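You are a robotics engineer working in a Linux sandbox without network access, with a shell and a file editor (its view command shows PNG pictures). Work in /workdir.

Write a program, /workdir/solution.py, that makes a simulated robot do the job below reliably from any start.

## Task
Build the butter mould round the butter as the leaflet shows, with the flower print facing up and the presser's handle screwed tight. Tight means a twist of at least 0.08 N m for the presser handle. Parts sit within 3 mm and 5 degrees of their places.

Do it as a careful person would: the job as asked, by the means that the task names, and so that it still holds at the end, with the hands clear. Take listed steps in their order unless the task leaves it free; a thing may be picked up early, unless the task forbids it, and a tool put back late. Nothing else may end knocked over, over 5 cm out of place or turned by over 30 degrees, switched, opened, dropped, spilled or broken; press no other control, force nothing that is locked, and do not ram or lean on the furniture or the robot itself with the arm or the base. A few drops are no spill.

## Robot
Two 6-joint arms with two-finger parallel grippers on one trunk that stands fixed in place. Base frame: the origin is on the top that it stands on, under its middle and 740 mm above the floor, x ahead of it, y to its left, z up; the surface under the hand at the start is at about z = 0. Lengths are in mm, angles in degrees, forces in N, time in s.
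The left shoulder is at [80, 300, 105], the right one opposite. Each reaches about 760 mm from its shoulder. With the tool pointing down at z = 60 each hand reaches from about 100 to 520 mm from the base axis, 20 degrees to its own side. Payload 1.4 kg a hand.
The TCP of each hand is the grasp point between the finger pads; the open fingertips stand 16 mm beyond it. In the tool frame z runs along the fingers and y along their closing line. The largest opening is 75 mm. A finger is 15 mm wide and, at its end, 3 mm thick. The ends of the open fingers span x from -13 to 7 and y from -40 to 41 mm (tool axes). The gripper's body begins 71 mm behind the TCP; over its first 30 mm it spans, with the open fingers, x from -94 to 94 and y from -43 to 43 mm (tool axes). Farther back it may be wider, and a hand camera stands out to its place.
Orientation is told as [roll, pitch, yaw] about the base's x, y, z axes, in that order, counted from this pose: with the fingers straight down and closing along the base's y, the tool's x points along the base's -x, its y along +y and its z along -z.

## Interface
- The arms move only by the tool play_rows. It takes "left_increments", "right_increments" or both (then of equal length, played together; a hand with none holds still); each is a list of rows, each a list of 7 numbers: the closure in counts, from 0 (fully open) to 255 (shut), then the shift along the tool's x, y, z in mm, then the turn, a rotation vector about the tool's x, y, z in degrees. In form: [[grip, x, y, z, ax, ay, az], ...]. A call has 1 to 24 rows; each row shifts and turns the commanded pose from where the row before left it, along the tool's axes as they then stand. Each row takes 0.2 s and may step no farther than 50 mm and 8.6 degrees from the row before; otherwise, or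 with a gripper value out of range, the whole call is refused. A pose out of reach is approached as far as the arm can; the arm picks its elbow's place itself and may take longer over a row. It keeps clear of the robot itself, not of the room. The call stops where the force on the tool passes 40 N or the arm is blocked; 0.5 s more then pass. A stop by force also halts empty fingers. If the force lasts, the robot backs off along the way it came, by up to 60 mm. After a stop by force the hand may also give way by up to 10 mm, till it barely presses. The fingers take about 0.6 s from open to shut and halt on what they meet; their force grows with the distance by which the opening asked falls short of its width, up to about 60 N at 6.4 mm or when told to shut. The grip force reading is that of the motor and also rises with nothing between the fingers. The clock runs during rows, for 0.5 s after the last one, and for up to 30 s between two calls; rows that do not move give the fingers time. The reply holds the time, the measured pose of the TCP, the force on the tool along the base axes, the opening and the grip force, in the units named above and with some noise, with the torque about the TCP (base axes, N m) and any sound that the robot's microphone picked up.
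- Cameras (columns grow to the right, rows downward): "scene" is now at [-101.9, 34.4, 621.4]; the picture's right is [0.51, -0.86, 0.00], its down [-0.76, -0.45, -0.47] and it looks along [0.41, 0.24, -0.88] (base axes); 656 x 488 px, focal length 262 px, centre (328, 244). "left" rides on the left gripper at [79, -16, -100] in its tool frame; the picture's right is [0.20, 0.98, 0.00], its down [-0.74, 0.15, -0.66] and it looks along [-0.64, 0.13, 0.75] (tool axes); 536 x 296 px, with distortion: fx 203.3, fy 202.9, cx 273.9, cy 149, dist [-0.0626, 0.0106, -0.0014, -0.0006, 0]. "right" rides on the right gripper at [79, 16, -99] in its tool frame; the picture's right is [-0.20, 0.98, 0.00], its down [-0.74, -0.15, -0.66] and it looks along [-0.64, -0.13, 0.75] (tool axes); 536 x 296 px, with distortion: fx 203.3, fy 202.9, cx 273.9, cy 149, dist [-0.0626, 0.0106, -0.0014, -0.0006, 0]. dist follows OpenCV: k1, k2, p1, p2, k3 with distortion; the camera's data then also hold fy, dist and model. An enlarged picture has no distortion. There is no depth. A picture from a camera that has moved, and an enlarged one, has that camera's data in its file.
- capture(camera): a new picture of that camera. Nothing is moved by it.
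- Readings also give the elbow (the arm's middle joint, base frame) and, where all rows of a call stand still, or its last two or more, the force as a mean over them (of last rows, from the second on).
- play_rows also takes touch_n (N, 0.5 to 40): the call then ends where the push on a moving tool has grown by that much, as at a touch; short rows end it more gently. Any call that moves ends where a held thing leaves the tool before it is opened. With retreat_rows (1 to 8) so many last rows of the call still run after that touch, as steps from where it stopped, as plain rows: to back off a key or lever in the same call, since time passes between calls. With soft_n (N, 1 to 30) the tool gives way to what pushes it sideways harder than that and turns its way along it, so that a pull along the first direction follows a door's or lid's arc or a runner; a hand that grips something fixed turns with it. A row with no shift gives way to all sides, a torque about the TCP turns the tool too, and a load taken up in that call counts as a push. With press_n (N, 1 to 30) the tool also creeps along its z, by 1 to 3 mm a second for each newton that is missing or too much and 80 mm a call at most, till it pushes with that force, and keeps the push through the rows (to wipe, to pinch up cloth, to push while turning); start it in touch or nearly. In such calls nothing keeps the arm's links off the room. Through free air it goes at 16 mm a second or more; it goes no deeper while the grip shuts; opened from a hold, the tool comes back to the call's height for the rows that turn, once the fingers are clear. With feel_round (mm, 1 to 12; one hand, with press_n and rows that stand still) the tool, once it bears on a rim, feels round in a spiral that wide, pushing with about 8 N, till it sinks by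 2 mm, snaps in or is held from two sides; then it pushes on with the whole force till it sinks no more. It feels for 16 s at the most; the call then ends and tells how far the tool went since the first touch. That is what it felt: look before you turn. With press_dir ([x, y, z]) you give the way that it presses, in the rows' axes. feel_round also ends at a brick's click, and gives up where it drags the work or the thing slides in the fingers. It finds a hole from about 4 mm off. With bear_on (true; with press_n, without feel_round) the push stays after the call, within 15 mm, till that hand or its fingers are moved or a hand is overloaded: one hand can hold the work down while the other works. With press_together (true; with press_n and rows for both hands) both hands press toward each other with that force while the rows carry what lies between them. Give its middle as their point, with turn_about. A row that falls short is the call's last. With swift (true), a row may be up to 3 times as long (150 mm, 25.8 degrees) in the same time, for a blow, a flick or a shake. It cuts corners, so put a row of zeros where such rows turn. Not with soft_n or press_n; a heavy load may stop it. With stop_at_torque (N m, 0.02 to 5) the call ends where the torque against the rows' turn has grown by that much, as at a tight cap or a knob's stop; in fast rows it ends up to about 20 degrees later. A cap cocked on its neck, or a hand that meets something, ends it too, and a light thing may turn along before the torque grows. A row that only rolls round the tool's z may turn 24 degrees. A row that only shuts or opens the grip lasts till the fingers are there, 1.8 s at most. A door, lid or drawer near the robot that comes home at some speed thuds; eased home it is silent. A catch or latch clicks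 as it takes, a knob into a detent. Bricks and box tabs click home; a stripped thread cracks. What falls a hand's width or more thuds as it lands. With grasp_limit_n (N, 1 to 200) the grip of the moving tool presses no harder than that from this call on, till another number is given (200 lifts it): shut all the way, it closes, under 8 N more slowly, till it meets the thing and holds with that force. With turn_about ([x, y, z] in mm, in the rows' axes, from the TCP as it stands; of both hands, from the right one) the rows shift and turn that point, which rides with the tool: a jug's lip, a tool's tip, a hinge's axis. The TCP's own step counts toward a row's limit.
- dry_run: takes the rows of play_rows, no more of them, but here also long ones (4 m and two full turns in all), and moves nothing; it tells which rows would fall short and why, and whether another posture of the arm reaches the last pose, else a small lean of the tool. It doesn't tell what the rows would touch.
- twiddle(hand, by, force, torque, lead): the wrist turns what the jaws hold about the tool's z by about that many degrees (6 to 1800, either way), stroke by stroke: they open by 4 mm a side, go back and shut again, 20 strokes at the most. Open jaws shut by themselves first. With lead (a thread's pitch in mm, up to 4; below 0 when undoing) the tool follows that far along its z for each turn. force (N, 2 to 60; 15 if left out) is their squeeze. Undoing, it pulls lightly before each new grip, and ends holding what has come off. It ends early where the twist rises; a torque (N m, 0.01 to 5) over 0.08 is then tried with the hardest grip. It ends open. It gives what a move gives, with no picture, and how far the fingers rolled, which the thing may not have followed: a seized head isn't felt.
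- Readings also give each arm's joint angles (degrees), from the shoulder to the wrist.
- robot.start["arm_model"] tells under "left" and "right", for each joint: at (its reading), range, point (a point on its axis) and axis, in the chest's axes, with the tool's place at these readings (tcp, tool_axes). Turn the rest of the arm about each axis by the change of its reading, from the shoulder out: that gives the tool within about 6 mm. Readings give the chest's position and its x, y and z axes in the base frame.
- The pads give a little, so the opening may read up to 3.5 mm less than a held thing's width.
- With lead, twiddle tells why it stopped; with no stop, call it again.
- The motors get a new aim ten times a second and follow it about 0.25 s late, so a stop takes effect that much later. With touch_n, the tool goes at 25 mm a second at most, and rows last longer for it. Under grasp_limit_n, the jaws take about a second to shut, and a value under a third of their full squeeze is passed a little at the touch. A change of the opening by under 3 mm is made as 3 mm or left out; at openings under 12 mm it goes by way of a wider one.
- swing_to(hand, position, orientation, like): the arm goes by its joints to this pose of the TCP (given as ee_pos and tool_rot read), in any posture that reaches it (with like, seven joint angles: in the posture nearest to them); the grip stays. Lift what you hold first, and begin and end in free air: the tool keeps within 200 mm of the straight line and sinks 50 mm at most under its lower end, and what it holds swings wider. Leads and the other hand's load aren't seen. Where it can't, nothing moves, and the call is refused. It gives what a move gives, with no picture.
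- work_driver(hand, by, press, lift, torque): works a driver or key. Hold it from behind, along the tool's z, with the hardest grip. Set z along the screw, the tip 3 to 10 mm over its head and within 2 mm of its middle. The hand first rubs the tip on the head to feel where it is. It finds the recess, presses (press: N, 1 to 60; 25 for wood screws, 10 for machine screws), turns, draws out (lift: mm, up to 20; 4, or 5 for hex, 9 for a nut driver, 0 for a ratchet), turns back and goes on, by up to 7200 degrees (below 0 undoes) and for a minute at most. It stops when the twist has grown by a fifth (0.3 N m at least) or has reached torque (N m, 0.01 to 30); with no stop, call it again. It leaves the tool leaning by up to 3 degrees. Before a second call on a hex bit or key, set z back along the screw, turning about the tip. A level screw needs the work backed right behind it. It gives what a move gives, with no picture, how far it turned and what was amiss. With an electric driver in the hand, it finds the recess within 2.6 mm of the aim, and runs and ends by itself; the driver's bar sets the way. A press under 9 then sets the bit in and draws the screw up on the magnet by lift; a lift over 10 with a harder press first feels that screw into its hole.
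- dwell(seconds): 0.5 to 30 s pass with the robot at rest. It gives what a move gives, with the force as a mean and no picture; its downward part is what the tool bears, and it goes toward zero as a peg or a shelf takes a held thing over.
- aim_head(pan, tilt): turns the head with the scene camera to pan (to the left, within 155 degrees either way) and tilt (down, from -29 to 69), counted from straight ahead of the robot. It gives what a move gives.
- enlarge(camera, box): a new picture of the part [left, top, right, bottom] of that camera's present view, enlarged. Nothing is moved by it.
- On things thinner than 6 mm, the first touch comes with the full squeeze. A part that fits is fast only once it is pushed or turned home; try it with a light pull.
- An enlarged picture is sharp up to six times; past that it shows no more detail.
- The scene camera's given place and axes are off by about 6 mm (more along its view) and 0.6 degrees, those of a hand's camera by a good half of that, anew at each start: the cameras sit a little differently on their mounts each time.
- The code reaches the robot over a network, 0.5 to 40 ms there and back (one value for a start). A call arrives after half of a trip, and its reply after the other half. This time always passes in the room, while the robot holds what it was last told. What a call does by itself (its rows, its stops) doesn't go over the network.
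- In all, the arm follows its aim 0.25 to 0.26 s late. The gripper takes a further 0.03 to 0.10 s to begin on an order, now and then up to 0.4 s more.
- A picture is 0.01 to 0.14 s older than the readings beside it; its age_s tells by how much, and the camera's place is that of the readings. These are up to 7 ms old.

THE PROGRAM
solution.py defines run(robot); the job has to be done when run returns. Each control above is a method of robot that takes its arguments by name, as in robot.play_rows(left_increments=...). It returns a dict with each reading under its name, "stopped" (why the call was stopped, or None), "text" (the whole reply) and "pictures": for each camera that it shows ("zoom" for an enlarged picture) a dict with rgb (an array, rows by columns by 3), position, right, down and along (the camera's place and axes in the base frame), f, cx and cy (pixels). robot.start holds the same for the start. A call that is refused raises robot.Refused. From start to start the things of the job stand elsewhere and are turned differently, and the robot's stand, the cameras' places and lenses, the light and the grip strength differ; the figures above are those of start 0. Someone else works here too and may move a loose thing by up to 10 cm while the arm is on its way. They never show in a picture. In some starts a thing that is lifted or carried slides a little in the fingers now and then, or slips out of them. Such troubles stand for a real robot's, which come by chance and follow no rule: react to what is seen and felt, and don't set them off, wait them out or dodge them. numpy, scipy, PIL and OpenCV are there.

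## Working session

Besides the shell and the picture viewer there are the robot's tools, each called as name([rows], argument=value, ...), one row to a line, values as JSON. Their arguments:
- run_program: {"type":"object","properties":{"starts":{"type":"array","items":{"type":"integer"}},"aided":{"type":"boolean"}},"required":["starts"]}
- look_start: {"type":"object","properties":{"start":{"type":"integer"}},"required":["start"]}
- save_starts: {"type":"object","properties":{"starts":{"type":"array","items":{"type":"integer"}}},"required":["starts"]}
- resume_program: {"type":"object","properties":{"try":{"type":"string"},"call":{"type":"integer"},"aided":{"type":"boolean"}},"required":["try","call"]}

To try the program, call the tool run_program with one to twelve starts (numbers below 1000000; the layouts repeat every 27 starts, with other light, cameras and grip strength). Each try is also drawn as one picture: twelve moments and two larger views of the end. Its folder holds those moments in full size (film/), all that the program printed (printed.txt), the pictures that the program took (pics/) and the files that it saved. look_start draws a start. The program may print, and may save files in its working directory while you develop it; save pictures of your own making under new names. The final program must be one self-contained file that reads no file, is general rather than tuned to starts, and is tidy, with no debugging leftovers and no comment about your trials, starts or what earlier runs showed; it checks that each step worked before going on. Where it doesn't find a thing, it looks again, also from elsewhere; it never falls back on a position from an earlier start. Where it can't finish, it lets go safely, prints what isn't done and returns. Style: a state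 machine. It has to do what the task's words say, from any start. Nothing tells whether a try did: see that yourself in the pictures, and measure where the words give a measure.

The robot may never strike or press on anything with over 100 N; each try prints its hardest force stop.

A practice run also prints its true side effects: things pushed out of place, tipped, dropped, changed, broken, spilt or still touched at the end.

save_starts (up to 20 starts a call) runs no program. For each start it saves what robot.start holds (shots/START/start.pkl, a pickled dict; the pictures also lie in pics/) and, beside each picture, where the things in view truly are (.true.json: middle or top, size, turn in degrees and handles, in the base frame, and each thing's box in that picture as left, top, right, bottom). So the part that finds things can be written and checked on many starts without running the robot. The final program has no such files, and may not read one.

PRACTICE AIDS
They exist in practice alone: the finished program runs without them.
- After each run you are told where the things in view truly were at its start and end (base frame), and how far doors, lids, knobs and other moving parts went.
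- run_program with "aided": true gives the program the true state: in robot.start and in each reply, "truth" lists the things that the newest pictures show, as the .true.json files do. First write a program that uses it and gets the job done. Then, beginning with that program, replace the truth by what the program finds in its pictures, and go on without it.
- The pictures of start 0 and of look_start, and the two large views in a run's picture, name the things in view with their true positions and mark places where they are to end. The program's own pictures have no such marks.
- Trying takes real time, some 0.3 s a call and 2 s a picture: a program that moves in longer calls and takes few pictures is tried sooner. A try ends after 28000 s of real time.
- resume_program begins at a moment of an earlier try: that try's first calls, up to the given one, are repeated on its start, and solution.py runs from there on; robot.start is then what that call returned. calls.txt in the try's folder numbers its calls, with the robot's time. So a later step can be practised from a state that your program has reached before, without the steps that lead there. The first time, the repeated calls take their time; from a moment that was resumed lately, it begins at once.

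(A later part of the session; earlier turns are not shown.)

```bash
cd /workdir; ls -la . src tmp runs; wc -l src/*.py
```

```text
.:
total 68
drwxr-xr-x  8 agent agent 4096 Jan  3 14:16 .
drwxr-xr-x 22 root  root  4096 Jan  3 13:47 ..
-rw-r--r--  1 agent agent 1177 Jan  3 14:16 dev.py
-rw-r--r--  1 agent agent  398 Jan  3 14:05 dump.py
-rw-r--r--  1 agent agent  428 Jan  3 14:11 fake.py
-rw-r--r--  1 agent agent 4266 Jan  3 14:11 measure.py
-rw-r--r--  1 agent agent  323 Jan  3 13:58 mont.py
drwxr-xr-x  2 agent agent 4096 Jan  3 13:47 pics
drwxr-xr-x  7 agent agent 4096 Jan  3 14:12 runs
drwxr-xr-x 29 agent agent 4096 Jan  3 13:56 shots
-rw-r--r--  1 agent agent 8107 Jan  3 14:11 solution.py
drwxr-xr-x  2 agent agent 4096 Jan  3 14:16 src
drwxr-xr-x  3 agent agent 4096 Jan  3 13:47 start0
drwxr-xr-x  2 agent agent 4096 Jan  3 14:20 tmp

runs:
total 28
drwxr-xr-x 7 agent agent 4096 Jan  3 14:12 .
drwxr-xr-x 8 agent agent 4096 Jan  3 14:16 ..
drwxr-xr-x 4 agent agent 4096 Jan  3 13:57 003_start3
drwxr-xr-x 3 agent agent 4096 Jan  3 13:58 004_start4
drwxr-xr-x 4 agent agent 4096 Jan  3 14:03 005_start3
drwxr-xr-x 4 agent agent 4096 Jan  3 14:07 006_start3
drwxr-xr-x 4 agent agent 4096 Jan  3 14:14 007_start3

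src:
total 52
drwxr-xr-x 2 agent agent 4096 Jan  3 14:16 .
drwxr-xr-x 8 agent agent 4096 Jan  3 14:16 ..
-rw-r--r-- 1 agent agent 2477 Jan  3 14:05 explore_lib.py
-rw-r--r-- 1 agent agent   47 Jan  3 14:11 head.py
-rw-r--r-- 1 agent agent 3616 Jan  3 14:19 kin.py
-rw-r--r-- 1 agent agent 2239 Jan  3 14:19 parts.py
-rw-r--r-- 1 agent agent 8085 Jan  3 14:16 shape.py
-rw-r--r-- 1 agent agent 9906 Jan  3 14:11 vision.py
-rw-r--r-- 1 agent agent 2378 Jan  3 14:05 x1.py
-rw-r--r-- 1 agent agent 2440 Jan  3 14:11 x2.py

tmp:
total 19304
drwxr-xr-x 2 agent agent    4096 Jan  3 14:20 .
drwxr-xr-x 8 agent agent    4096 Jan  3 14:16 ..
-rw-r--r-- 1 agent agent 1044795 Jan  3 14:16 a.png
-rw-r--r-- 1 agent agent 1315619 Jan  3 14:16 b.png
-rw-r--r-- 1 agent agent 2271021 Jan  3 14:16 c.png
-rw-r--r-- 1 agent agent    1625 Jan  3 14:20 col.py
-rw-r--r-- 1 agent agent     956 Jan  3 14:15 g.py
-rw-r--r-- 1 agent agent     236 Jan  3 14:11 log.txt
-rw-r--r-- 1 agent agent 4321930 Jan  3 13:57 m0.png
-rw-r--r-- 1 agent agent 4450007 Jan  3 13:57 m1.png
-rw-r--r-- 1 agent agent 4389784 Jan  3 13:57 m2.png
-rw-r--r-- 1 agent agent    4137 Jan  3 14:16 m2.py
-rw-r--r-- 1 agent agent    1360 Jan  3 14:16 m3.py
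-rw-r--r-- 1 agent agent     457 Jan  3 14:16 mount3.pkl
-rw-r--r-- 1 agent agent    1366 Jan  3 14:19 reach.py
-rw-r--r-- 1 agent agent 1915831 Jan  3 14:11 shots.pkl
   49 src/explore_lib.py
    3 src/head.py
  114 src/kin.py
   45 src/parts.py
  164 src/shape.py
  189 src/vision.py
   40 src/x1.py
   40 src/x2.py
  644 total
```

```bash
cd /workdir; cat src/head.py src/kin.py src/shape.py
```

```text
from collections import namedtuple

import cv2
import numpy as np
from scipy.spatial.transform import Rotation

UP = np.array([0.0, 0.0, 1.0])


def pose(rot=None, pos=(0, 0, 0)):
    T = np.eye(4)
    if rot is not None:
        T[:3, :3] = rot
    T[:3, 3] = pos
    return T


def shift(x=0.0, y=0.0, z=0.0):
    return pose(None, (x, y, z))


def turn(axis, degrees):
    c, s = np.cos(np.radians(degrees)), np.sin(np.radians(degrees))
    i, j = {"x": (1, 2), "y": (2, 0), "z": (0, 1)}[axis]
    T = np.zeros(np.shape(degrees) + (4, 4)) + np.eye(4)
    T[..., i, i], T[..., i, j], T[..., j, i], T[..., j, j] = c, -s, s, c
    return T


def flat(x, y, yaw, z=0.0):
    return shift(x, y, z) @ turn("z", yaw)


def inv(T):
    return pose(T[:3, :3].T, -T[:3, :3].T @ T[:3, 3])


def apply(T, points):
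    points = np.asarray(points, float)
    if T.ndim == 2:
        return points @ T[:3, :3].T + T[:3, 3]
    return points @ np.swapaxes(T[..., :3, :3], -1, -2) + T[..., None, :3, 3]


def rotvec(T):
    return np.degrees(Rotation.from_matrix(T[:3, :3]).as_rotvec())


def twist(v):
    return pose(Rotation.from_rotvec(np.radians(v[3:6])).as_matrix(), v[:3])


def untwist(T):
    return np.r_[T[:3, 3], rotvec(T)]


def yaw_of(T):
    return np.degrees(np.arctan2(T[1, 0], T[0, 0]))


def wrap(angle, period=360.0):
    return (angle + period / 2) % period - period / 2


def blend(A, B, t):
    return A @ twist(untwist(inv(A) @ B) * t)


DOWN = turn("y", 180)
MOUNT = {"left": np.array([60.0, 300.0, 105.0]), "right": np.array([60.0, -300.0, 105.0])}
SHOULDER, UPPER, FORE, BEND, LINK = 20.0, 264.0, 252.24, 13.76, 74.0
CRANK = np.array([44.0, 0.0, 166.3])
LOW = np.array([-140.0, -88.0, 22.0, -88.0, -80.0, -118.0])
HIGH = np.array([140.0, 118.0, 165.0, 88.0, 80.0, 118.0])


def frames(side, q):
    """Frames of upper arm, forearm, wrist link and tool, for one or many sets of joint angles."""
    q = np.moveaxis(np.asarray(q, float), -1, 0)
    upper = pose(None, MOUNT[side]) @ turn("z", q[0]) @ shift(SHOULDER) @ turn("y", q[1])
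    fore = upper @ shift(z=UPPER) @ turn("y", q[2] - BEND)
    link = fore @ shift(z=FORE) @ turn("y", q[3] + BEND)
    tool = link @ shift(z=LINK) @ turn("x", -q[4]) @ turn("z", q[5]) @ shift(*CRANK)
    return upper, fore, link, tool


def forward(side, q):
    return frames(side, q)[-1]


def inverse(side, T):
    """Joint angles for one or many tool poses; beyond the arm's length the elbow comes out past its stop."""
    R = T[..., :3, :3]
    w = T[..., :3, 3] - R @ CRANK - MOUNT[side]
    heading = np.arctan2(w[..., 1], w[..., 0])
    R = turn("z", -np.degrees(heading))[..., :3, :3] @ R
    swing = np.arcsin(np.clip(R[..., 1, 2], -1, 1))
    pitch = np.arctan2(R[..., 0, 2], R[..., 2, 2]) % (2 * np.pi)
    r = np.hypot(w[..., 0], w[..., 1]) - SHOULDER - LINK * np.sin(pitch)
    z = w[..., 2] - LINK * np.cos(pitch)
    c = np.clip((r * r + z * z - UPPER ** 2 - FORE ** 2) / (2 * UPPER * FORE), -1, 1)
    elbow = np.arccos(c)
    lift = np.arctan2(r, z) - np.arctan2(FORE * np.sin(elbow), UPPER + FORE * c)
    normal = R[..., 0, :] * np.cos(pitch)[..., None] - R[..., 2, :] * np.sin(pitch)[..., None]
    roll = np.arctan2(-normal[..., 1], normal[..., 0])
    q = np.degrees(np.stack([heading, lift, elbow, pitch - lift - elbow, swing, roll], -1))
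    return q + [0, 0, BEND, -BEND, 0, 0]


def leeway(q):
    """Degrees to the nearest end of a joint's useful range."""
    return np.minimum(q - LOW, HIGH - q).min(-1)


def tool_pose(reply, side):
    rot = Rotation.from_euler("xyz", reply[side + "_tool_rot"], degrees=True).as_matrix()
    return pose(rot @ DOWN[:3, :3], reply[side + "_ee_pos"])


# ---------------------------------------------------------------- shapes

COLOURS = {"table": (78, 80, 92), "hand": (62, 64, 76), "base": (182, 125, 88), "pale": (222, 180, 132),
           "dark": (120, 76, 58), "butter": (232, 220, 125), "brass": (150, 112, 30), "white": (220, 220, 228),
           "hollow": (72, 48, 34)}
COLOUR_AXES = np.array([[0.33, 0.45, 0.22], [0.6, 0.0, -0.6], [-0.45, 0.9, -0.45]])
TINT = {name: COLOUR_AXES @ rgb for name, rgb in COLOURS.items()}


def box_planes(b):
    """Six planes (normal, offset) of the box x0, x1, y0, y1, z0, z1."""
    normals = np.repeat(np.eye(3), 2, axis=0) * np.tile([-1, 1], 3)[:, None]
    return np.c_[normals, np.asarray(b, float) * np.tile([-1, 1], 3)]


def prism_planes(bottom, top):
    """Six planes of a convex solid between two quadrilaterals."""
    bottom, top = np.array(bottom, float), np.array(top, float)
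    corners = np.r_[bottom, top]
    faces = [bottom, top] + [corners[[i, (i + 1) % 4, (i + 1) % 4 + 4, i + 4]] for i in range(4)]
    planes = []
    for face in faces:
        n = np.cross(face[2] - face[0], face[3] - face[1])
        n *= np.sign(n @ (face.mean(0) - corners.mean(0))) / np.linalg.norm(n)
        planes.append([*n, (face @ n).mean()])
    return np.array(planes)


class Shape:
    """Convex solids that hide what lies behind them, and the edges that a camera may see."""

    def __init__(self):
        self.planes, self.tints = np.zeros((0, 6, 4)), np.zeros((0, 3))
        self.edges = np.zeros((0, 4, 3))
        self.creased, self.contrast = np.zeros(0, bool), np.zeros((0, 3))
        self.hollows = np.zeros((0, 6, 4))

    def solid(self, planes, colour):
        self.planes = np.r_[self.planes, [planes]]
        self.tints = np.r_[self.tints, [TINT[colour]]]
        return self

    def lines(self, edges, creased=True, contrast=(0, 0, 0)):
        """Each edge is its two ends and the normals of the two faces that meet in it."""
        edges = np.array(edges, float).reshape(-1, 4, 3)
        self.edges = np.r_[self.edges, edges]
        self.creased = np.r_[self.creased, np.broadcast_to(creased, len(edges))]
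        self.contrast = np.r_[self.contrast, np.broadcast_to(contrast, (len(edges), 3))]
        return self

    def block(self, colour, box, cuts=(), hollows=(), bevel=0.2):
        """A box less some other boxes; the hollows among those lie in shadow."""
        cuts = [*cuts, *hollows]
        grid = [np.unique(np.clip([b[2 * a + k] for b in [box, *cuts] for k in (0, 1)], box[2 * a], box[2 * a + 1]))
                for a in range(3)]
        mid = np.stack(np.meshgrid(*[(g[1:] + g[:-1]) / 2 for g in grid], indexing="ij"), -1)
        full = np.ones(mid.shape[:3], bool)
        for c in cuts:
            full &= ~((mid > c[0::2]) & (mid < c[1::2])).all(-1)
        left = full.copy()
        while left.any():
            lo = np.argwhere(left)[0]
            hi = lo + 1
            for a in range(3):
                while hi[a] < full.shape[a] and full[tuple(map(slice, lo, hi + np.eye(3, dtype=int)[a]))].all():
                    hi[a] += 1
            left[tuple(map(slice, lo, hi))] = False
            self.solid(box_planes([grid[a][k] for a in range(3) for k in (lo[a], hi[a])]), colour)
        padded = np.pad(full, 1)
        for a in range(3):
            b, c = (a + 1) % 3, (a + 2) % 3
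            cells = padded.transpose(a, b, c)
            for j, k in np.ndindex(len(grid[b]), len(grid[c])):
                round_edge = cells[:, j:j + 2, k:k + 2].reshape(-1, 4)
                kind = np.where(round_edge.sum(1) == 1, round_edge.argmax(1), -1)
                changes = np.flatnonzero(np.diff(kind))
                for i0, i1 in zip(changes, changes[1:]):
                    if kind[i1] >= 0:
                        edge = np.zeros((4, 3))
                        edge[2, b], edge[3, c] = 1 - 2 * (kind[i1] // 2), 1 - 2 * (kind[i1] % 2)
                        edge[:2, a], edge[:2, b], edge[:2, c] = grid[a][[i0, i1]], grid[b][j], grid[c][k]
                        edge[:2] -= bevel * (edge[2] + edge[3])
                        self.lines(edge)
        for h in hollows:
            self.hollows = np.r_[self.hollows, [box_planes(np.array(h) + np.tile([-0.1, 0.1], 3))]]
        return self

    def lathe(self, colour, profile, at=(0, 0), facets=24):
        """A body turned about z, from (radius, height) points that run upward."""
        profile = np.array(profile, float)
        step = np.diff(profile, axis=0)
        slope = np.c_[step[:, 1], -step[:, 0]] / np.linalg.norm(step, axis=1)[:, None]
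        slope = np.r_[[[0, -1]], slope, [[0, 1]]]

        def spun(v, k, origin=(0, 0)):
            a = 2 * np.pi * k / facets
            return [origin[0] + v[0] * np.cos(a), origin[1] + v[0] * np.sin(a), v[1]]

        rings = [[spun(p, k, at), spun(p, k + 1, at), spun(slope[i], k + 0.5), spun(slope[i + 1], k + 0.5)]
                 for i, p in enumerate(profile) for k in range(facets) if slope[i, 1] < slope[i + 1, 1]]
        ribs = [[spun(profile[i], k, at), spun(profile[i + 1], k, at), spun(slope[i + 1], k - 0.5),
                 spun(slope[i + 1], k + 0.5)] for i in range(len(step)) for k in range(facets)]
        self.lines(rings + ribs, False)
        for (r0, z0), (r1, z1) in zip(profile, profile[1:]):
            for phase in (0, 1, 2):
                ends = [[spun((1.03 * r, z), facets * (k + phase / 3) / 4, at) for k in range(4)]
                        for r, z in ((r0, z0), (r1, z1))]
                self.solid(prism_planes(*ends), colour)
        return self

    def prism(self, colour, bottom, top, outlined=True):
        """A convex solid between two quadrilaterals, of which only the flanks' outline is looked for."""
        planes = prism_planes(bottom, top)
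        if outlined:
            self.lines([[bottom[i], top[i], planes[2 + i, :3], planes[2 + (i - 1) % 4, :3]] for i in range(4)], False)
        return self.solid(planes, colour)

    def marking(self, outline, z, inside, outside):
        """A patch of another colour on an upward face; its outline runs anticlockwise."""
        points = np.c_[outline, np.full(len(outline), z)]
        return self.lines([[a, b, UP, UP] for a, b in zip(points, np.roll(points, -1, 0))],
                          True, TINT[inside] - TINT[outside])

    def moved(self, T):
        out = Shape()
        out.__dict__.update(self.__dict__)
        for name in ("planes", "hollows"):
            normals = getattr(self, name)[..., :3] @ T[:3, :3].T
            setattr(out, name, np.concatenate([normals, (getattr(self, name)[..., 3] + normals @ T[:3, 3])[..., None]], -1))
        out.edges = self.edges @ T[:3, :3].T
        out.edges[:, :2] += T[:3, 3]
        return out

    @staticmethod
    def joined(shapes):
        out = Shape()
        for name, empty in list(out.__dict__.items()):
            setattr(out, name, np.concatenate([empty] + [getattr(s, name) for s in shapes]))
        return out

    def cast(self, origin, rays):
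        """For each ray: how many of its lengths to the first solid, and the colour to expect there."""
        if not len(self.planes):
            return np.full(len(rays), np.inf), np.tile(TINT["table"], (len(rays), 1))
        normals = self.planes[..., :3]
        rate = (rays @ normals.reshape(-1, 3).T).reshape(len(rays), -1, 6)
        rate[rate == 0] = 1e-12
        t = (self.planes[..., 3] - normals @ origin) / rate
        enter = np.where(rate < 0, t, -np.inf).max(2)
        leave = np.where(rate > 0, t, np.inf).min(2)
        enter[(enter > leave) | (enter < 0)] = np.inf
        first, reach = enter.argmin(1), enter.min(1)
        tint = np.where(np.isfinite(reach)[:, None], self.tints[first], TINT["table"])
        spots = origin + rays * np.minimum(reach, 1e3)[:, None]
        for h in self.hollows:
            tint[(spots @ h[:, :3].T < h[:, 3]).all(1)] = TINT["hollow"]
        return reach, tint


def circle(x, y, radius, corners=16):
    a = np.arange(corners) * 2 * np.pi / corners
    return np.c_[x + radius * np.cos(a), y + radius * np.sin(a)]
```

```bash
cd /workdir; cat src/vision.py src/parts.py; cat dev.py src/explore_lib.py
```

```text
# ---------------------------------------------------------------- fitting shapes to pictures

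class View:
    """An undistorted picture and the pose of its camera."""

    def __init__(self, picture, T=None):
        rgb = np.ascontiguousarray(picture["rgb"])
        self.f, self.centre = picture["f"], np.array([picture["cx"], picture["cy"]]) - 0.5
        self.size = np.array(rgb.shape[1::-1])
        if picture.get("dist") is not None:
            lens = np.array([[self.f, 0, self.centre[0]], [0, picture["fy"], self.centre[1]], [0, 0, 1]])
            ideal = lens.copy()
            ideal[1, 1] = self.f
            rgb = cv2.undistort(rgb, lens, np.array(picture["dist"], float), None, ideal)
        self.rgb = rgb
        self.T = camera_pose(picture) if T is None else T
        self.colour = rgb.astype(np.float32) @ COLOUR_AXES.T.astype(np.float32)
        self.slopes = {}

    def project(self, points):
        p = apply(inv(self.T), points)
        return self.centre + self.f * p[..., :2] / np.maximum(p[..., 2:], 1.0)

    def rays(self, pixels):
        return np.c_[(pixels - self.centre) / self.f, np.ones(len(pixels))] @ self.T[:3, :3].T

    def covers(self, pixels, border=3):
        return ((pixels > border) & (pixels < self.size - 1 - border)).all(-1)

    def gradient(self, blur, pixels, normals):
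        """The change of colour across the picture along the normals, scaled to a step's height."""
        if blur not in self.slopes:
            soft = cv2.GaussianBlur(self.colour, (0, 0), blur) * np.float32(2.5 * np.hypot(blur, 1.0) / 8)
            self.slopes[blur] = cv2.Sobel(soft, -1, 1, 0), cv2.Sobel(soft, -1, 0, 1)
        gx, gy = (lookup(g, pixels) for g in self.slopes[blur])
        return gx * normals[:, None, :1].astype(np.float32) + gy * normals[:, None, 1:].astype(np.float32)


def camera_pose(picture):
    axes = np.c_[picture["right"], picture["down"], picture["along"]]
    return pose(Rotation.from_matrix(axes).as_matrix(), picture["position"])


def lookup(image, pixels):
    pixels = pixels.astype(np.float32)
    return cv2.remap(image, pixels[..., 0], pixels[..., 1], cv2.INTER_LINEAR, borderMode=cv2.BORDER_CONSTANT)


def adjoint(T):
    """Carries a small motion (mm, degrees) from the axes of T into the axes that T is given in."""
    R, p = T[:3, :3], T[:3, 3]
    return np.block([[R, np.radians(np.cross(p, R.T).T)], [np.zeros((3, 3)), R]])


def spread(sigmas, T=np.eye(4)):
    """The covariance of independent errors that act along and about the axes of T."""
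    A = adjoint(T) * np.asarray(sigmas, float)
    return A @ A.T


class Samples:
    """Points on the edges of a shape that a view shows, with the step in colour to expect across each."""

    def __init__(self, shape, T, view, others, spacing):
        self.view = view
        placed = shape.moved(T)
        eye = view.T[:3, 3]
        a, b, n1, n2 = placed.edges.transpose(1, 0, 2)
        front1, front2 = ((eye - a) * n1).sum(1) > 0, ((eye - a) * n2).sum(1) > 0
        shown = (front1 != front2) | (placed.creased & front1)
        length = np.linalg.norm(b - a, axis=1)
        depth = np.maximum(np.linalg.norm((a + b) / 2 - eye, axis=1), 40.0)
        count = np.where(shown, np.ceil(length * view.f / depth / spacing), 0).astype(int)
        edge = np.repeat(np.arange(len(a)), count)
        along = (np.arange(len(edge)) - np.repeat(np.cumsum(count) - count, count) + 0.5) / count[edge]
        way = (b - a)[edge] / length[edge, None]
        points = a[edge] + way * (along * length[edge])[:, None]
        pixels = view.project(points)
        tangent = (view.project(points + 0.1 * way) - pixels) * 10
        stretch = np.linalg.norm(tangent, axis=1) + 1e-9
        normals = np.c_[tangent[:, 1], -tangent[:, 0]] / stretch[:, None]
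        weight = np.minimum(stretch * length[edge] / count[edge] / spacing, 1.5)
        keep = view.covers(pixels) & ((points - eye) @ view.T[:3, 2] > 20)
        edge, points, pixels, normals, weight = (v[keep] for v in (edge, points, pixels, normals, weight))
        keep = np.zeros(len(edge), bool)
        step = np.zeros((len(edge), 3))
        if len(edge):
            scene = Shape.joined([placed, others])
            distance = (points - eye) @ view.T[:3, 2]
            clear = (n1 + n2)[edge] * 0.35
            keep = scene.cast(eye, points + clear - eye)[0] > 0.995
            (reach1, tint1), (reach2, tint2) = (scene.cast(eye, view.rays(pixels + s * normals)) for s in (2.0, -2.0))
            for s in (3.5, -3.5):
                keep &= others.cast(eye, view.rays(pixels + s * normals))[0] > distance - 3
            step = np.where(placed.contrast[edge].any(1)[:, None], placed.contrast[edge], tint1 - tint2)
            weight = weight * np.where(np.linalg.norm(step, axis=1) > 15, 1.0, 0.5)
        self.edge, self.pixels, self.normals, self.weight = (v[keep] for v in (edge, pixels, normals, weight))
        self.points = apply(inv(T), points[keep])
        height = np.linalg.norm(step[keep], axis=1)
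        self.signed = height > 15
        self.step = (step[keep] / np.maximum(height, 1)[:, None]).astype(np.float32)

    def response(self, pixels, blur):
        """How much each place looks like the sample's edge, in steps of colour."""
        g = self.view.gradient(blur, pixels, self.normals)
        size = np.sqrt((g * g).sum(2))
        agree = (g * self.step[:, None]).sum(2)
        return np.where(self.signed[:, None], np.clip(1.5 * agree, 0, size), size)

    def motion(self, T):
        """Pixels per mm and per degree that the samples move with the shape."""
        here = self.view.project(apply(T, self.points))
        return np.stack([(self.view.project(apply(T @ twist(d), self.points)) - here) * 100 for d in np.eye(6) / 100], -1)

    def offsets(self, T, reach):
        """The distance along each normal to the edge in the picture, and how far to trust it."""
        way = np.arange(-reach - 1, reach + 1.01, 0.5)
        here = self.view.project(apply(T, self.points))
        line = here[:, None] + self.normals[:, None] * way[None, :, None]
        side = (self.normals[:, ::-1] * [1.3, -1.3])[:, None]
        profile = sum(self.response(line + k * side, 0.8) for k in (-1, 0, 1)) / 3
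        mid, before, after = profile[:, 1:-1], profile[:, :-2], profile[:, 2:]
        merit = (mid >= before) * (mid > after) * mid / (mid + 25) * np.exp(-0.5 * (way[1:-1] / (0.7 * reach)) ** 2)
        rows, best = np.arange(len(here)), merit.argmax(1)
        m, b, a = mid[rows, best], before[rows, best], after[rows, best]
        offset = way[best + 1] + 0.25 * (a - b) / np.maximum(2 * m - a - b, 1e-6)
        trust = np.where(merit[rows, best] > 0, m * m / (m * m + 15.0 ** 2), 0)
        return np.where(trust > 0, offset, 0), trust


Fit = namedtuple("Fit", "T cov support amount")


def refine(shape, T, prior, cov, views, others, reaches):
    """Draw the shape's edges onto those in the pictures, held by what was known before."""
    known = np.linalg.inv(cov + 1e-8 * np.eye(6))
    info, support, amount = known, 0.0, 0.0
    for reach in reaches:
        sets = [s for s in (Samples(shape, T, v, others, 7.0) for v in views) if len(s.edge)]
        if not sets:
            return Fit(T, cov, 0.0, 0.0)
        J = np.concatenate([(s.motion(T) * s.normals[:, :, None]).sum(1) for s in sets])
        weight = np.concatenate([s.weight for s in sets])
        for _ in range(2):
            offset, trust = (np.concatenate(v) for v in zip(*(s.offsets(T, reach) for s in sets)))
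            away, move = untwist(inv(prior) @ T), np.zeros(6)
            for scale in np.array([0.6, 0.4, 0.3, 0.25]) * reach:
                w = weight * trust / (1 + ((offset - J @ move) / scale) ** 2) ** 2 / (0.7 + 0.2 * reach) ** 2
                info = known + J.T @ (w[:, None] * J)
                move = np.linalg.solve(info, J.T @ (w * offset) - known @ away)
            T = T @ twist(move)
        amount = weight.sum()
        support = (weight * trust * np.exp(-0.5 * ((offset - J @ move) / 1.2) ** 2)).sum() / amount
    return Fit(T, np.linalg.inv(info), support, amount)


def guesses(shape, T, cov, view, others, most):
    """The likeliest poses on a grid along the three ways in which the picture is least sure."""
    s = Samples(shape, T, view, others, 7.0)
    if len(s.edge) > 160:
        s = Samples(shape, T, view, others, 7.0 * len(s.edge) / 160)
    if len(s.edge) < 8:
        return [T]
    root = np.linalg.cholesky(cov + 1e-8 * np.eye(6))
    motion = s.motion(T) @ root
    _, size, ways = np.linalg.svd(motion.reshape(-1, 6) / np.sqrt(len(s.edge)), full_matrices=False)
    blur = float(np.clip(np.round((125 * size[:3].prod() / 6000) ** (1 / 3) / 1.5), 1.5, 6))
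    axes = [np.linspace(-2.8, 2.8, 2 * min(int(2.8 * v / (1.5 * blur)) + 1, 20) + 1) for v in size[:3]]
    grid = np.stack(np.meshgrid(*axes, indexing="ij"), -1).reshape(-1, 3)
    grid = grid[np.linalg.norm(grid, axis=1) < 3.2]
    moves = grid @ ways[:3]
    r = s.response(s.pixels[:, None] + (motion @ moves.T).transpose(0, 2, 1), blur)
    score = s.weight @ (r / (r + 30)) / s.weight.sum() - 0.004 * (grid ** 2).sum(1)
    found, top = [], score.max()
    while len(found) < most and score.max() > 0.8 * top - 0.01:
        best = score.argmax()
        found.append(T @ twist(root @ moves[best]))
        score[np.linalg.norm((grid - grid[best]) * size[:3], axis=1) < 4 * blur] = -1
    return found


def fit(shape, T, cov, views, others=Shape(), tries=3):
    """The pose of a shape that is near T, with covariance cov in its own axes."""
    starts = guesses(shape, T, cov, views[0], others, tries) if tries else [T]
    rough = [refine(shape, start, T, cov, views[:1], others, (9, 5, 3) if tries else (4,)) for start in starts]
    best = max(rough, key=lambda f: f.support * np.sqrt(f.amount))
    return refine(shape, best.T, T, cov, views, others, (4, 2.5))


# ---------------------------------------------------------------- the things of the job

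def make_base():
    shape = Shape().block("base", (-130, 130, -70, 70, 0, 25), bevel=0.1,
                          hollows=[(-100.5, 100.5, y - 6.5, y + 6.5, 17, 25) for y in (-32, 32)])
    for x in (-42, 42):
        shape.lathe("brass", [(3.5, 25), (3.5, 31), (1.8, 35)], (x, 0), 12)
    return shape


def make_plate():
    shape = Shape().block("pale", (-54, 54, -25, 25, 0, 12))
    for x in (-42, 42):
        shape.marking(circle(x, 0, 4.3), 12, "hollow", "pale")
    return shape


def make_hand(opening):
    shape = Shape()
    for s in (-1, 1):
        tip, knuckle, root = ([[x0, s * (opening / 2 + y0), z], [x1, s * (opening / 2 + y0), z],
                               [x1, s * (opening / 2 + y1), z], [x0, s * (opening / 2 + y1), z]]
                              for z, x0, x1, y0, y1 in FINGER)
        shape.prism("hand", tip, knuckle).prism("hand", knuckle, root)
        shape.lines([[tip[1], tip[2], UP, [1, 0, 0]]], False)
    return shape.solid(box_planes((-94, 6, -28 - opening / 2, 28 + opening / 2, -85, -55)), "hand")


FINGER = [(16, -6, 6.5, 0, 2.75), (-9.8, -25.3, 6.5, 0, 7.3), (-56, -73.6, 7.2, 4.9, 26)]
HANDLE_PROFILE = [(14, 0), (14, 16), (18, 30), (18, 40), (13, 48), (6, 51)]
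SHAPES = {
    "base": make_base(),
    "plate": make_plate(),
    "butter": Shape().block("butter", (-52, 52, -23.5, 23.5, 0, 48), bevel=0.5),
    "side": Shape().block("pale", (-100, 100, -6, 6, 0, 76), cuts=[(x - 7.5, x + 7.5, -6, 6, 68, 76) for x in (-83, 83)],
                          hollows=[(x - 6.2, x + 6.2, -6, -2.2, 0, 76) for x in (-61.3, 61.3)]),
    "end": Shape().block("pale", (-29, 29, -5.7, 5.7, 0, 68)),
    "yoke": Shape().block("dark", (-51, 51, -7, 7, 0, 42), cuts=[(-39, 39, -7, 7, 0, 22)]),
    "presser": Shape().block("pale", (-54, 54, -25, 25, 0, 15)).lathe("brass", [(6, 15), (6, 26.5), (4.5, 29)]),
    "handle": Shape().lathe("dark", HANDLE_PROFILE, facets=32),
    "rack": Shape().block("dark", (-90, 90, -66, 66, 0, 22), cuts=[(-90, 90, y - 7, y + 7, 8, 22) for y in (-46, 0, 46)]),
    "saucer": Shape().block("white", (-75, 75, -45, 45, 0, 12), cuts=[(-70, 70, -40, 40, 4, 12)], bevel=0.5),
}
import pickle, json, time, glob, sys
def load(*names):
    src=''.join(open(f'/workdir/src/{n}.py').read() for n in names)
    return src
exec(load('head','kin','shape','vision','parts'))
np.set_printoptions(precision=2,suppress=True,linewidth=170)
def draw(view, items, others=None, k=2, crop=None):
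    im=cv2.resize(view.rgb,None,fx=k,fy=k,interpolation=cv2.INTER_CUBIC)
    for n,(shape,T) in enumerate(items):
        o=Shape.joined([s.moved(t) for m,(s,t) in enumerate(items) if m!=n]+([others] if others else []))
        s=Samples(shape,T,view,o,5.0)
        if not len(s.edge): continue
        off,tr=s.offsets(T,2.5)
        for p,o_,t in zip(s.pixels,off,tr):
            c=(0,255,0) if abs(o_)<0.8 and t>.3 else ((0,200,255) if t>.3 else (255,0,255))
            cv2.circle(im,tuple(np.round(((p+.5)*k-.5)*16).astype(int).tolist()),16,c,-1,cv2.LINE_AA,4)
    return im
def save(ims,path,cols=2):
    w=max(i.shape[1] for i in ims);h=max(i.shape[0] for i in ims)
    W=np.zeros((h*((len(ims)+cols-1)//cols),w*cols,3),np.uint8)
    for k,i in enumerate(ims): W[h*(k//cols):h*(k//cols)+i.shape[0],w*(k%cols):w*(k%cols)+i.shape[1]]=i
    cv2.imwrite(path,W[...,::-1])
import pickle
LOG = open("log.txt", "w")
np.set_printoptions(precision=2, suppress=True, linewidth=170)
def P(*a): print(*a, file=LOG, flush=True)
class XH:
    def __init__(s, robot, side):
        s.robot, s.side = robot, side
        s.cmd = tool_pose(robot.start, side); s.grip = 0; s.r = robot.start
    def meas(s): return tool_pose(s.r, s.side)
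    def play(s, poses, **kw):
        rows = []
        for T in poses:
            rows.append([s.grip, *untwist(inv(s.cmd) @ T).tolist()]); s.cmd = T
        for i in range(0, len(rows), 24):
            s.r = s.robot.play_rows(**{s.side + "_increments": rows[i:i + 24]}, **kw)
            if s.r["stopped"]: P("STOP", s.r["stopped"])
        return s.r
    def joint(s, T):
        q0, q1 = inverse(s.side, s.cmd), inverse(s.side, T)
        n = 1
        while True:
            ps = [forward(s.side, q0 + (q1 - q0) * k / n) for k in range(n + 1)]
            d = [untwist(inv(a) @ b) for a, b in zip(ps, ps[1:])]
            if all(np.linalg.norm(v[:3]) < 35 and np.linalg.norm(v[3:]) < 8 for v in d): break
            n += 1
        s.play(ps[1:])
    def line(s, T, step=25, **kw):
        v = untwist(inv(s.cmd) @ T); n = int(max(np.linalg.norm(v[:3]) / step, np.linalg.norm(v[3:]) / 7)) + 1
        A = s.cmd
        return s.play([blend(A, T, k / n) for k in range(1, n + 1)], **kw)
    def close(s, g, **kw):
        s.grip = g; return s.play([s.cmd], **kw)
def hover(side, p, roll=0, lean=0, swing=0):
    d = np.array(p) - MOUNT[side]; h = np.degrees(np.arctan2(d[1], d[0]))
    T = flat(p[0], p[1], h, p[2]) @ turn("y", 180 - lean) @ turn("x", -swing) @ turn("z", roll)
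    q = inverse(side, T); assert q is not None and (q > LOW + 2).all() and (q < HIGH - 2).all(), (p, q)
    return T
SHOTS = {}
def shot(robot, name, cam, box=None):
    r = robot.capture(camera=cam) if box is None else robot.enlarge(camera=cam, box=[float(b) for b in box])
    SHOTS[name] = r["pictures"][cam if box is None else "zoom"]
    pickle.dump(SHOTS, open("shots.pkl", "wb"))
    return SHOTS[name]
def zoom_at(robot, name, cam, full, p, k):
    d = np.array(p) - full["position"]; z = d @ full["along"]
    u, v = full["cx"] + full["f"] * (d @ full["right"]) / z, full["cy"] + full["f"] * (d @ full["down"]) / z
    h, w = full["rgb"].shape[:2]
    u = np.clip(u, w / k / 2, w - w / k / 2); v = np.clip(v, h / k / 2, h - h / k / 2)
    return shot(robot, name, cam, [u - w / k / 2, v - h / k / 2, u + w / k / 2, v + h / k / 2])
```

View /workdir/start0/pics/000_scene.png

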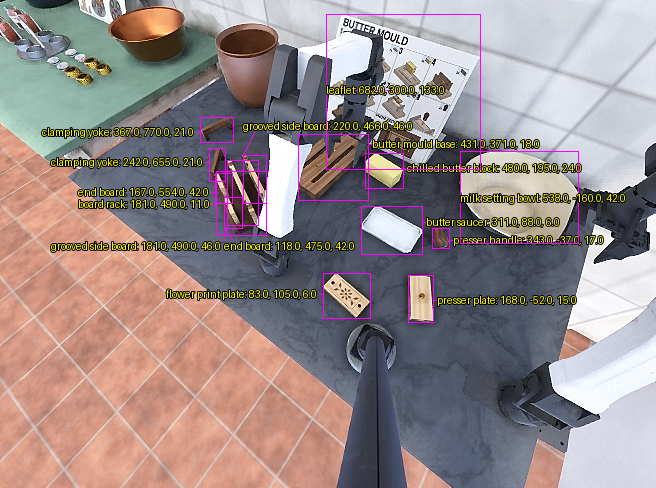

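```bash
cd /workdir; cat tmp/reach.py tmp/col.py fake.py mont.py dump.py; cat shots/0/pics/000_scene.true.json | head -60; ls shots/0 shots/0/pics; nproc; free -g
```

```text
exec(open('dev.py').read())
def grip(tip,lean,x=0,yaw=0):
    a=np.radians(lean); low=max(z*np.cos(a)+xx*np.sin(a) for xx,z in((6.5,6),(-6,6),(-25,-20)))
    return shift(x,0,tip+low)@turn('z',yaw)@turn('y',180-lean)@shift(z=-10)
def best(B,target,tip,lift,yaws=(0,180),xs=(0,),leans=range(-45,61,5)):
    out=[]
    for side in('left','right'):
        G=[(l,y,x) for l in leans for y in yaws for x in xs]
        Ts=np.array([[shift(z=h)@B@target@grip(tip,l,x,y) for h in(0,lift)] for l,y,x in G])
        m=leeway(inverse(side,Ts)).min(1)
        ok=[g for g,v in zip(G,m) if v>5]
        out.append(f"{side[0]}{m.max():4.0f}/"+(f"{min(ok,key=lambda g:abs(g[0]))[0]:3d}" if ok else '  -'))
    return max(out,key=lambda s:float(s[1:5]))
for i in range(27):
    t=json.load(open(f'shots/{i}/pics/000_scene.true.json'))['things']
    b=[x for x in t if 'base' in x['name']][0]; B=flat(*b['centre'][:2],b['yaw'])
    if B[0,0]*(B[0,3]-60)+B[1,0]*(B[1,3]-300*np.sign(B[1,3]))<0: B=B@turn('z',180)
    print('%2d'%i,'pl',best(B,shift(z=25),2,18),'bu',best(B,shift(z=37),14,12),'sd',best(B,shift(0,32,17),65,16),best(B,shift(0,-32,17),65,16),
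      'endF',best(B,flat(61.3,0,90,25),55,74),'endE',best(B,flat(61.3,0,90,25),55,74,(90,270)),'yk',best(B,flat(83,0,90,63),28,34,xs=(0,-25,25)),'pr',best(B,shift(z=85),4.5,16),'ha',best(B,shift(z=100),30,22,range(0,360,15)))
exec(open('dev.py').read())
KIND={'butter mould base':'base','flower print plate':'plate','chilled butter block':'butter','grooved side board':'side','end board':'end','clamping yoke':'yoke','presser plate':'presser','presser handle':'handle','milk setting bowl':'bowl','butter saucer':'saucer','leaflet':'leaflet','board rack':'rack','cream crock':'crock'}
st={}
for i in range(27):
    s=pickle.load(open(f'shots/{i}/start.pkl','rb')); v=View(s['pictures']['scene'])
    t=json.load(open(f'shots/{i}/pics/000_scene.true.json'))['things']
    L=np.log(cv2.GaussianBlur(v.rgb.astype(np.float32),(0,0),.7)+8)
    g=np.stack(np.meshgrid(np.arange(50,500,10.),np.arange(-500,500,10.),[0.]),-1).reshape(1,-1,3)
    px=v.project(g); tab=np.median(lookup(L,px)[v.covers(px)],0)
    st.setdefault('tab',[]).append(np.exp(tab)-8)
    for x in t:
        k=KIND[x['name']]; c=np.array(x['centre'],float)
        if k in('side','end','rack'): continue
        P=dict(base=[(0,0,25),(0,55,25),(115,0,25)],plate=[(48,18,12),(-48,-18,12),(0,0,12)],presser=[(30,0,15),(-30,0,15)],butter=[(0,0,48),(0,0,24)],yoke=[(0,0,34),(25,0,34),(-25,0,34)],handle=[(0,0,17)],saucer=[(60,30,4),(-60,-30,4)],bowl=[(0,0,10),(60,0,20)],crock=[(0,0,70),(0,40,70)],leaflet=[(190,-50,30)])[k]
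        d=np.median(lookup(L,v.project(apply(flat(c[0],c[1],x['yaw']),P))[None])[0],0)-tab
        st.setdefault(k,[]).append([d.mean(),d[0]-d[2],d[1]-(d[0]+d[2])/2])
        if k in('crock','bowl','leaflet') and i%9==0: print(k,x['size'],x['yaw'])
for k,a in st.items():
    a=np.array(a); print(k,len(a),*[np.percentile(a[:,j],[3,20,50,80,97]) for j in range(3)])
import os; os.chdir('/workdir/tmp')
exec(open('../solution.py').read())
import pickle
class Fake:
    start=pickle.load(open('../shots/3/start.pkl','rb'))
    def play_rows(s,**k): return s.start
    def aim_head(s,**k): return s.start
    def capture(s,camera): return s.start
    def enlarge(s,camera,box): return {'pictures':{'zoom':s.start['pictures'][camera]}}
run(Fake()); print('ok'); print(open('log.txt').read()[:600])
import sys
from PIL import Image
out,cols=sys.argv[1],int(sys.argv[2]); fs=sys.argv[3:]
ims=[Image.open(f).convert('RGB') for f in fs]
w=max(i.width for i in ims);h=max(i.height for i in ims)
W=Image.new('RGB',(w*cols,h*((len(ims)+cols-1)//cols)))
for k,i in enumerate(ims): W.paste(i,(w*(k%cols),h*(k//cols)))
W.save(out)
import sys,pickle
from PIL import Image
# dump.py RUN OUT COLS names...
S=pickle.load(open(sys.argv[1]+'/shots.pkl','rb'))
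ims=[Image.fromarray(S[n]['rgb']) for n in sys.argv[4:]];cols=int(sys.argv[3])
w=max(i.width for i in ims);h=max(i.height for i in ims)
W=Image.new('RGB',(w*cols,h*((len(ims)+cols-1)//cols)))
for k,i in enumerate(ims): W.paste(i,(w*(k%cols),h*(k//cols)))
W.save(sys.argv[2])
{"time_s": 0.0, "things": [{"name": "butter mould base", "centre": [431.0, 371.0, 18.0], "size": [260.0, 140.0, 35.0], "yaw": -9.0, "tilt": 0, "foot_top_z": [0.0, 35.0], "box": [298, 134, 368, 200]}, {"name": "flower print plate", "centre": [83.0, 105.0, 6.0], "size": [108.0, 50.0, 12.0], "yaw": -102.0, "tilt": 0, "foot_top_z": [0.0, 12.0], "box": [323, 273, 370, 318]}, {"name": "chilled butter block", "centre": [480.0, 195.0, 24.0], "size": [104.0, 47.0, 48.0], "yaw": -103.0, "tilt": 0, "foot_top_z": [0.0, 48.0], "box": [365, 153, 403, 188]}, {"name": "grooved side board", "centre": [220.0, 466.0, 46.0], "size": [200.0, 12.0, 76.0], "yaw": -122.0, "tilt": 0, "foot_top_z": [8.0, 84.0], "box": [243, 155, 266, 203]}, {"name": "end board", "centre": [118.0, 475.0, 42.0], "size": [11.0, 58.0, 68.0], "yaw": -32.0, "tilt": 0, "foot_top_z": [8.0, 76.0], "box": [224, 197, 242, 228]}, {"name": "clamping yoke", "centre": [367.0, 770.0, 21.0], "size": [14.0, 102.0, 42.0], "yaw": 70.0, "tilt": 0, "foot_top_z": [0.0, 42.0], "box": [200, 117, 233, 142]}, {"name": "grooved side board", "centre": [181.0, 490.0, 46.0], "size": [200.0, 12.0, 76.0], "yaw": -122.0, "tilt": 0, "foot_top_z": [8.0, 84.0], "box": [227, 160, 258, 225]}, {"name": "end board", "centre": [167.0, 554.0, 42.0], "size": [11.0, 58.0, 68.0], "yaw": -32.0, "tilt": 0, "foot_top_z": [8.0, 76.0], "box": [215, 173, 232, 203]}, {"name": "clamping yoke", "centre": [242.0, 655.0, 21.0], "size": [14.0, 102.0, 42.0], "yaw": -59.0, "tilt": 0, "foot_top_z": [0.0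, 42.0], "box": [209, 148, 225, 181]}, {"name": "presser plate", "centre": [168.0, -52.0, 15.0], "size": [108.0, 50.0, 29.0], "yaw": 24.0, "tilt": 0, "foot_top_z": [0.0, 29.0], "box": [408, 275, 433, 322]}, {"name": "presser handle", "centre": [343.0, -37.0, 17.0], "size": [36.0, 35.0, 51.0], "yaw": -58.0, "tilt": 82, "foot_top_z": [-4.0, 38.0], "box": [432, 228, 449, 248]}, {"name": "milk setting bowl", "centre": [538.0, -160.0, 42.0], "size": [304.0, 296.0, 85.0], "yaw": -94.0, "tilt": 0, "foot_top_z": [0.0, 85.0], "box": [460, 151, 578, 243]}, {"name": "butter saucer", "centre": [311.0, 88.0, 6.0], "size": [150.0, 90.0, 12.0], "yaw": -94.0, "tilt": 0, "foot_top_z": [0.0, 12.0], "box": [361, 206, 422, 254]}, {"name": "leaflet", "centre": [682.0, 300.0, 133.0], "size": [420.0, 193.0, 265.0], "yaw": -94.0, "tilt": 0, "foot_top_z": [0.0, 265.0], "box": [326, 14, 480, 169]}, {"name": "board rack", "centre": [181.0, 490.0, 11.0], "size": [180.0, 132.0, 22.0], "yaw": -122.0, "tilt": 0, "foot_top_z": [0.0, 22.0], "box": [216, 171, 266, 235]}]}shots/0:
pics
start.pkl

shots/0/pics:
000_left.json
000_left.png
000_left.true.json
000_right.json
000_right.png
000_right.true.json
000_scene.json
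000_scene.png
000_scene.true.json
2
               total        used        free      shared  buff/cache   available
Mem:               3           0           3           0           0           3
Swap:              0           0           0
```

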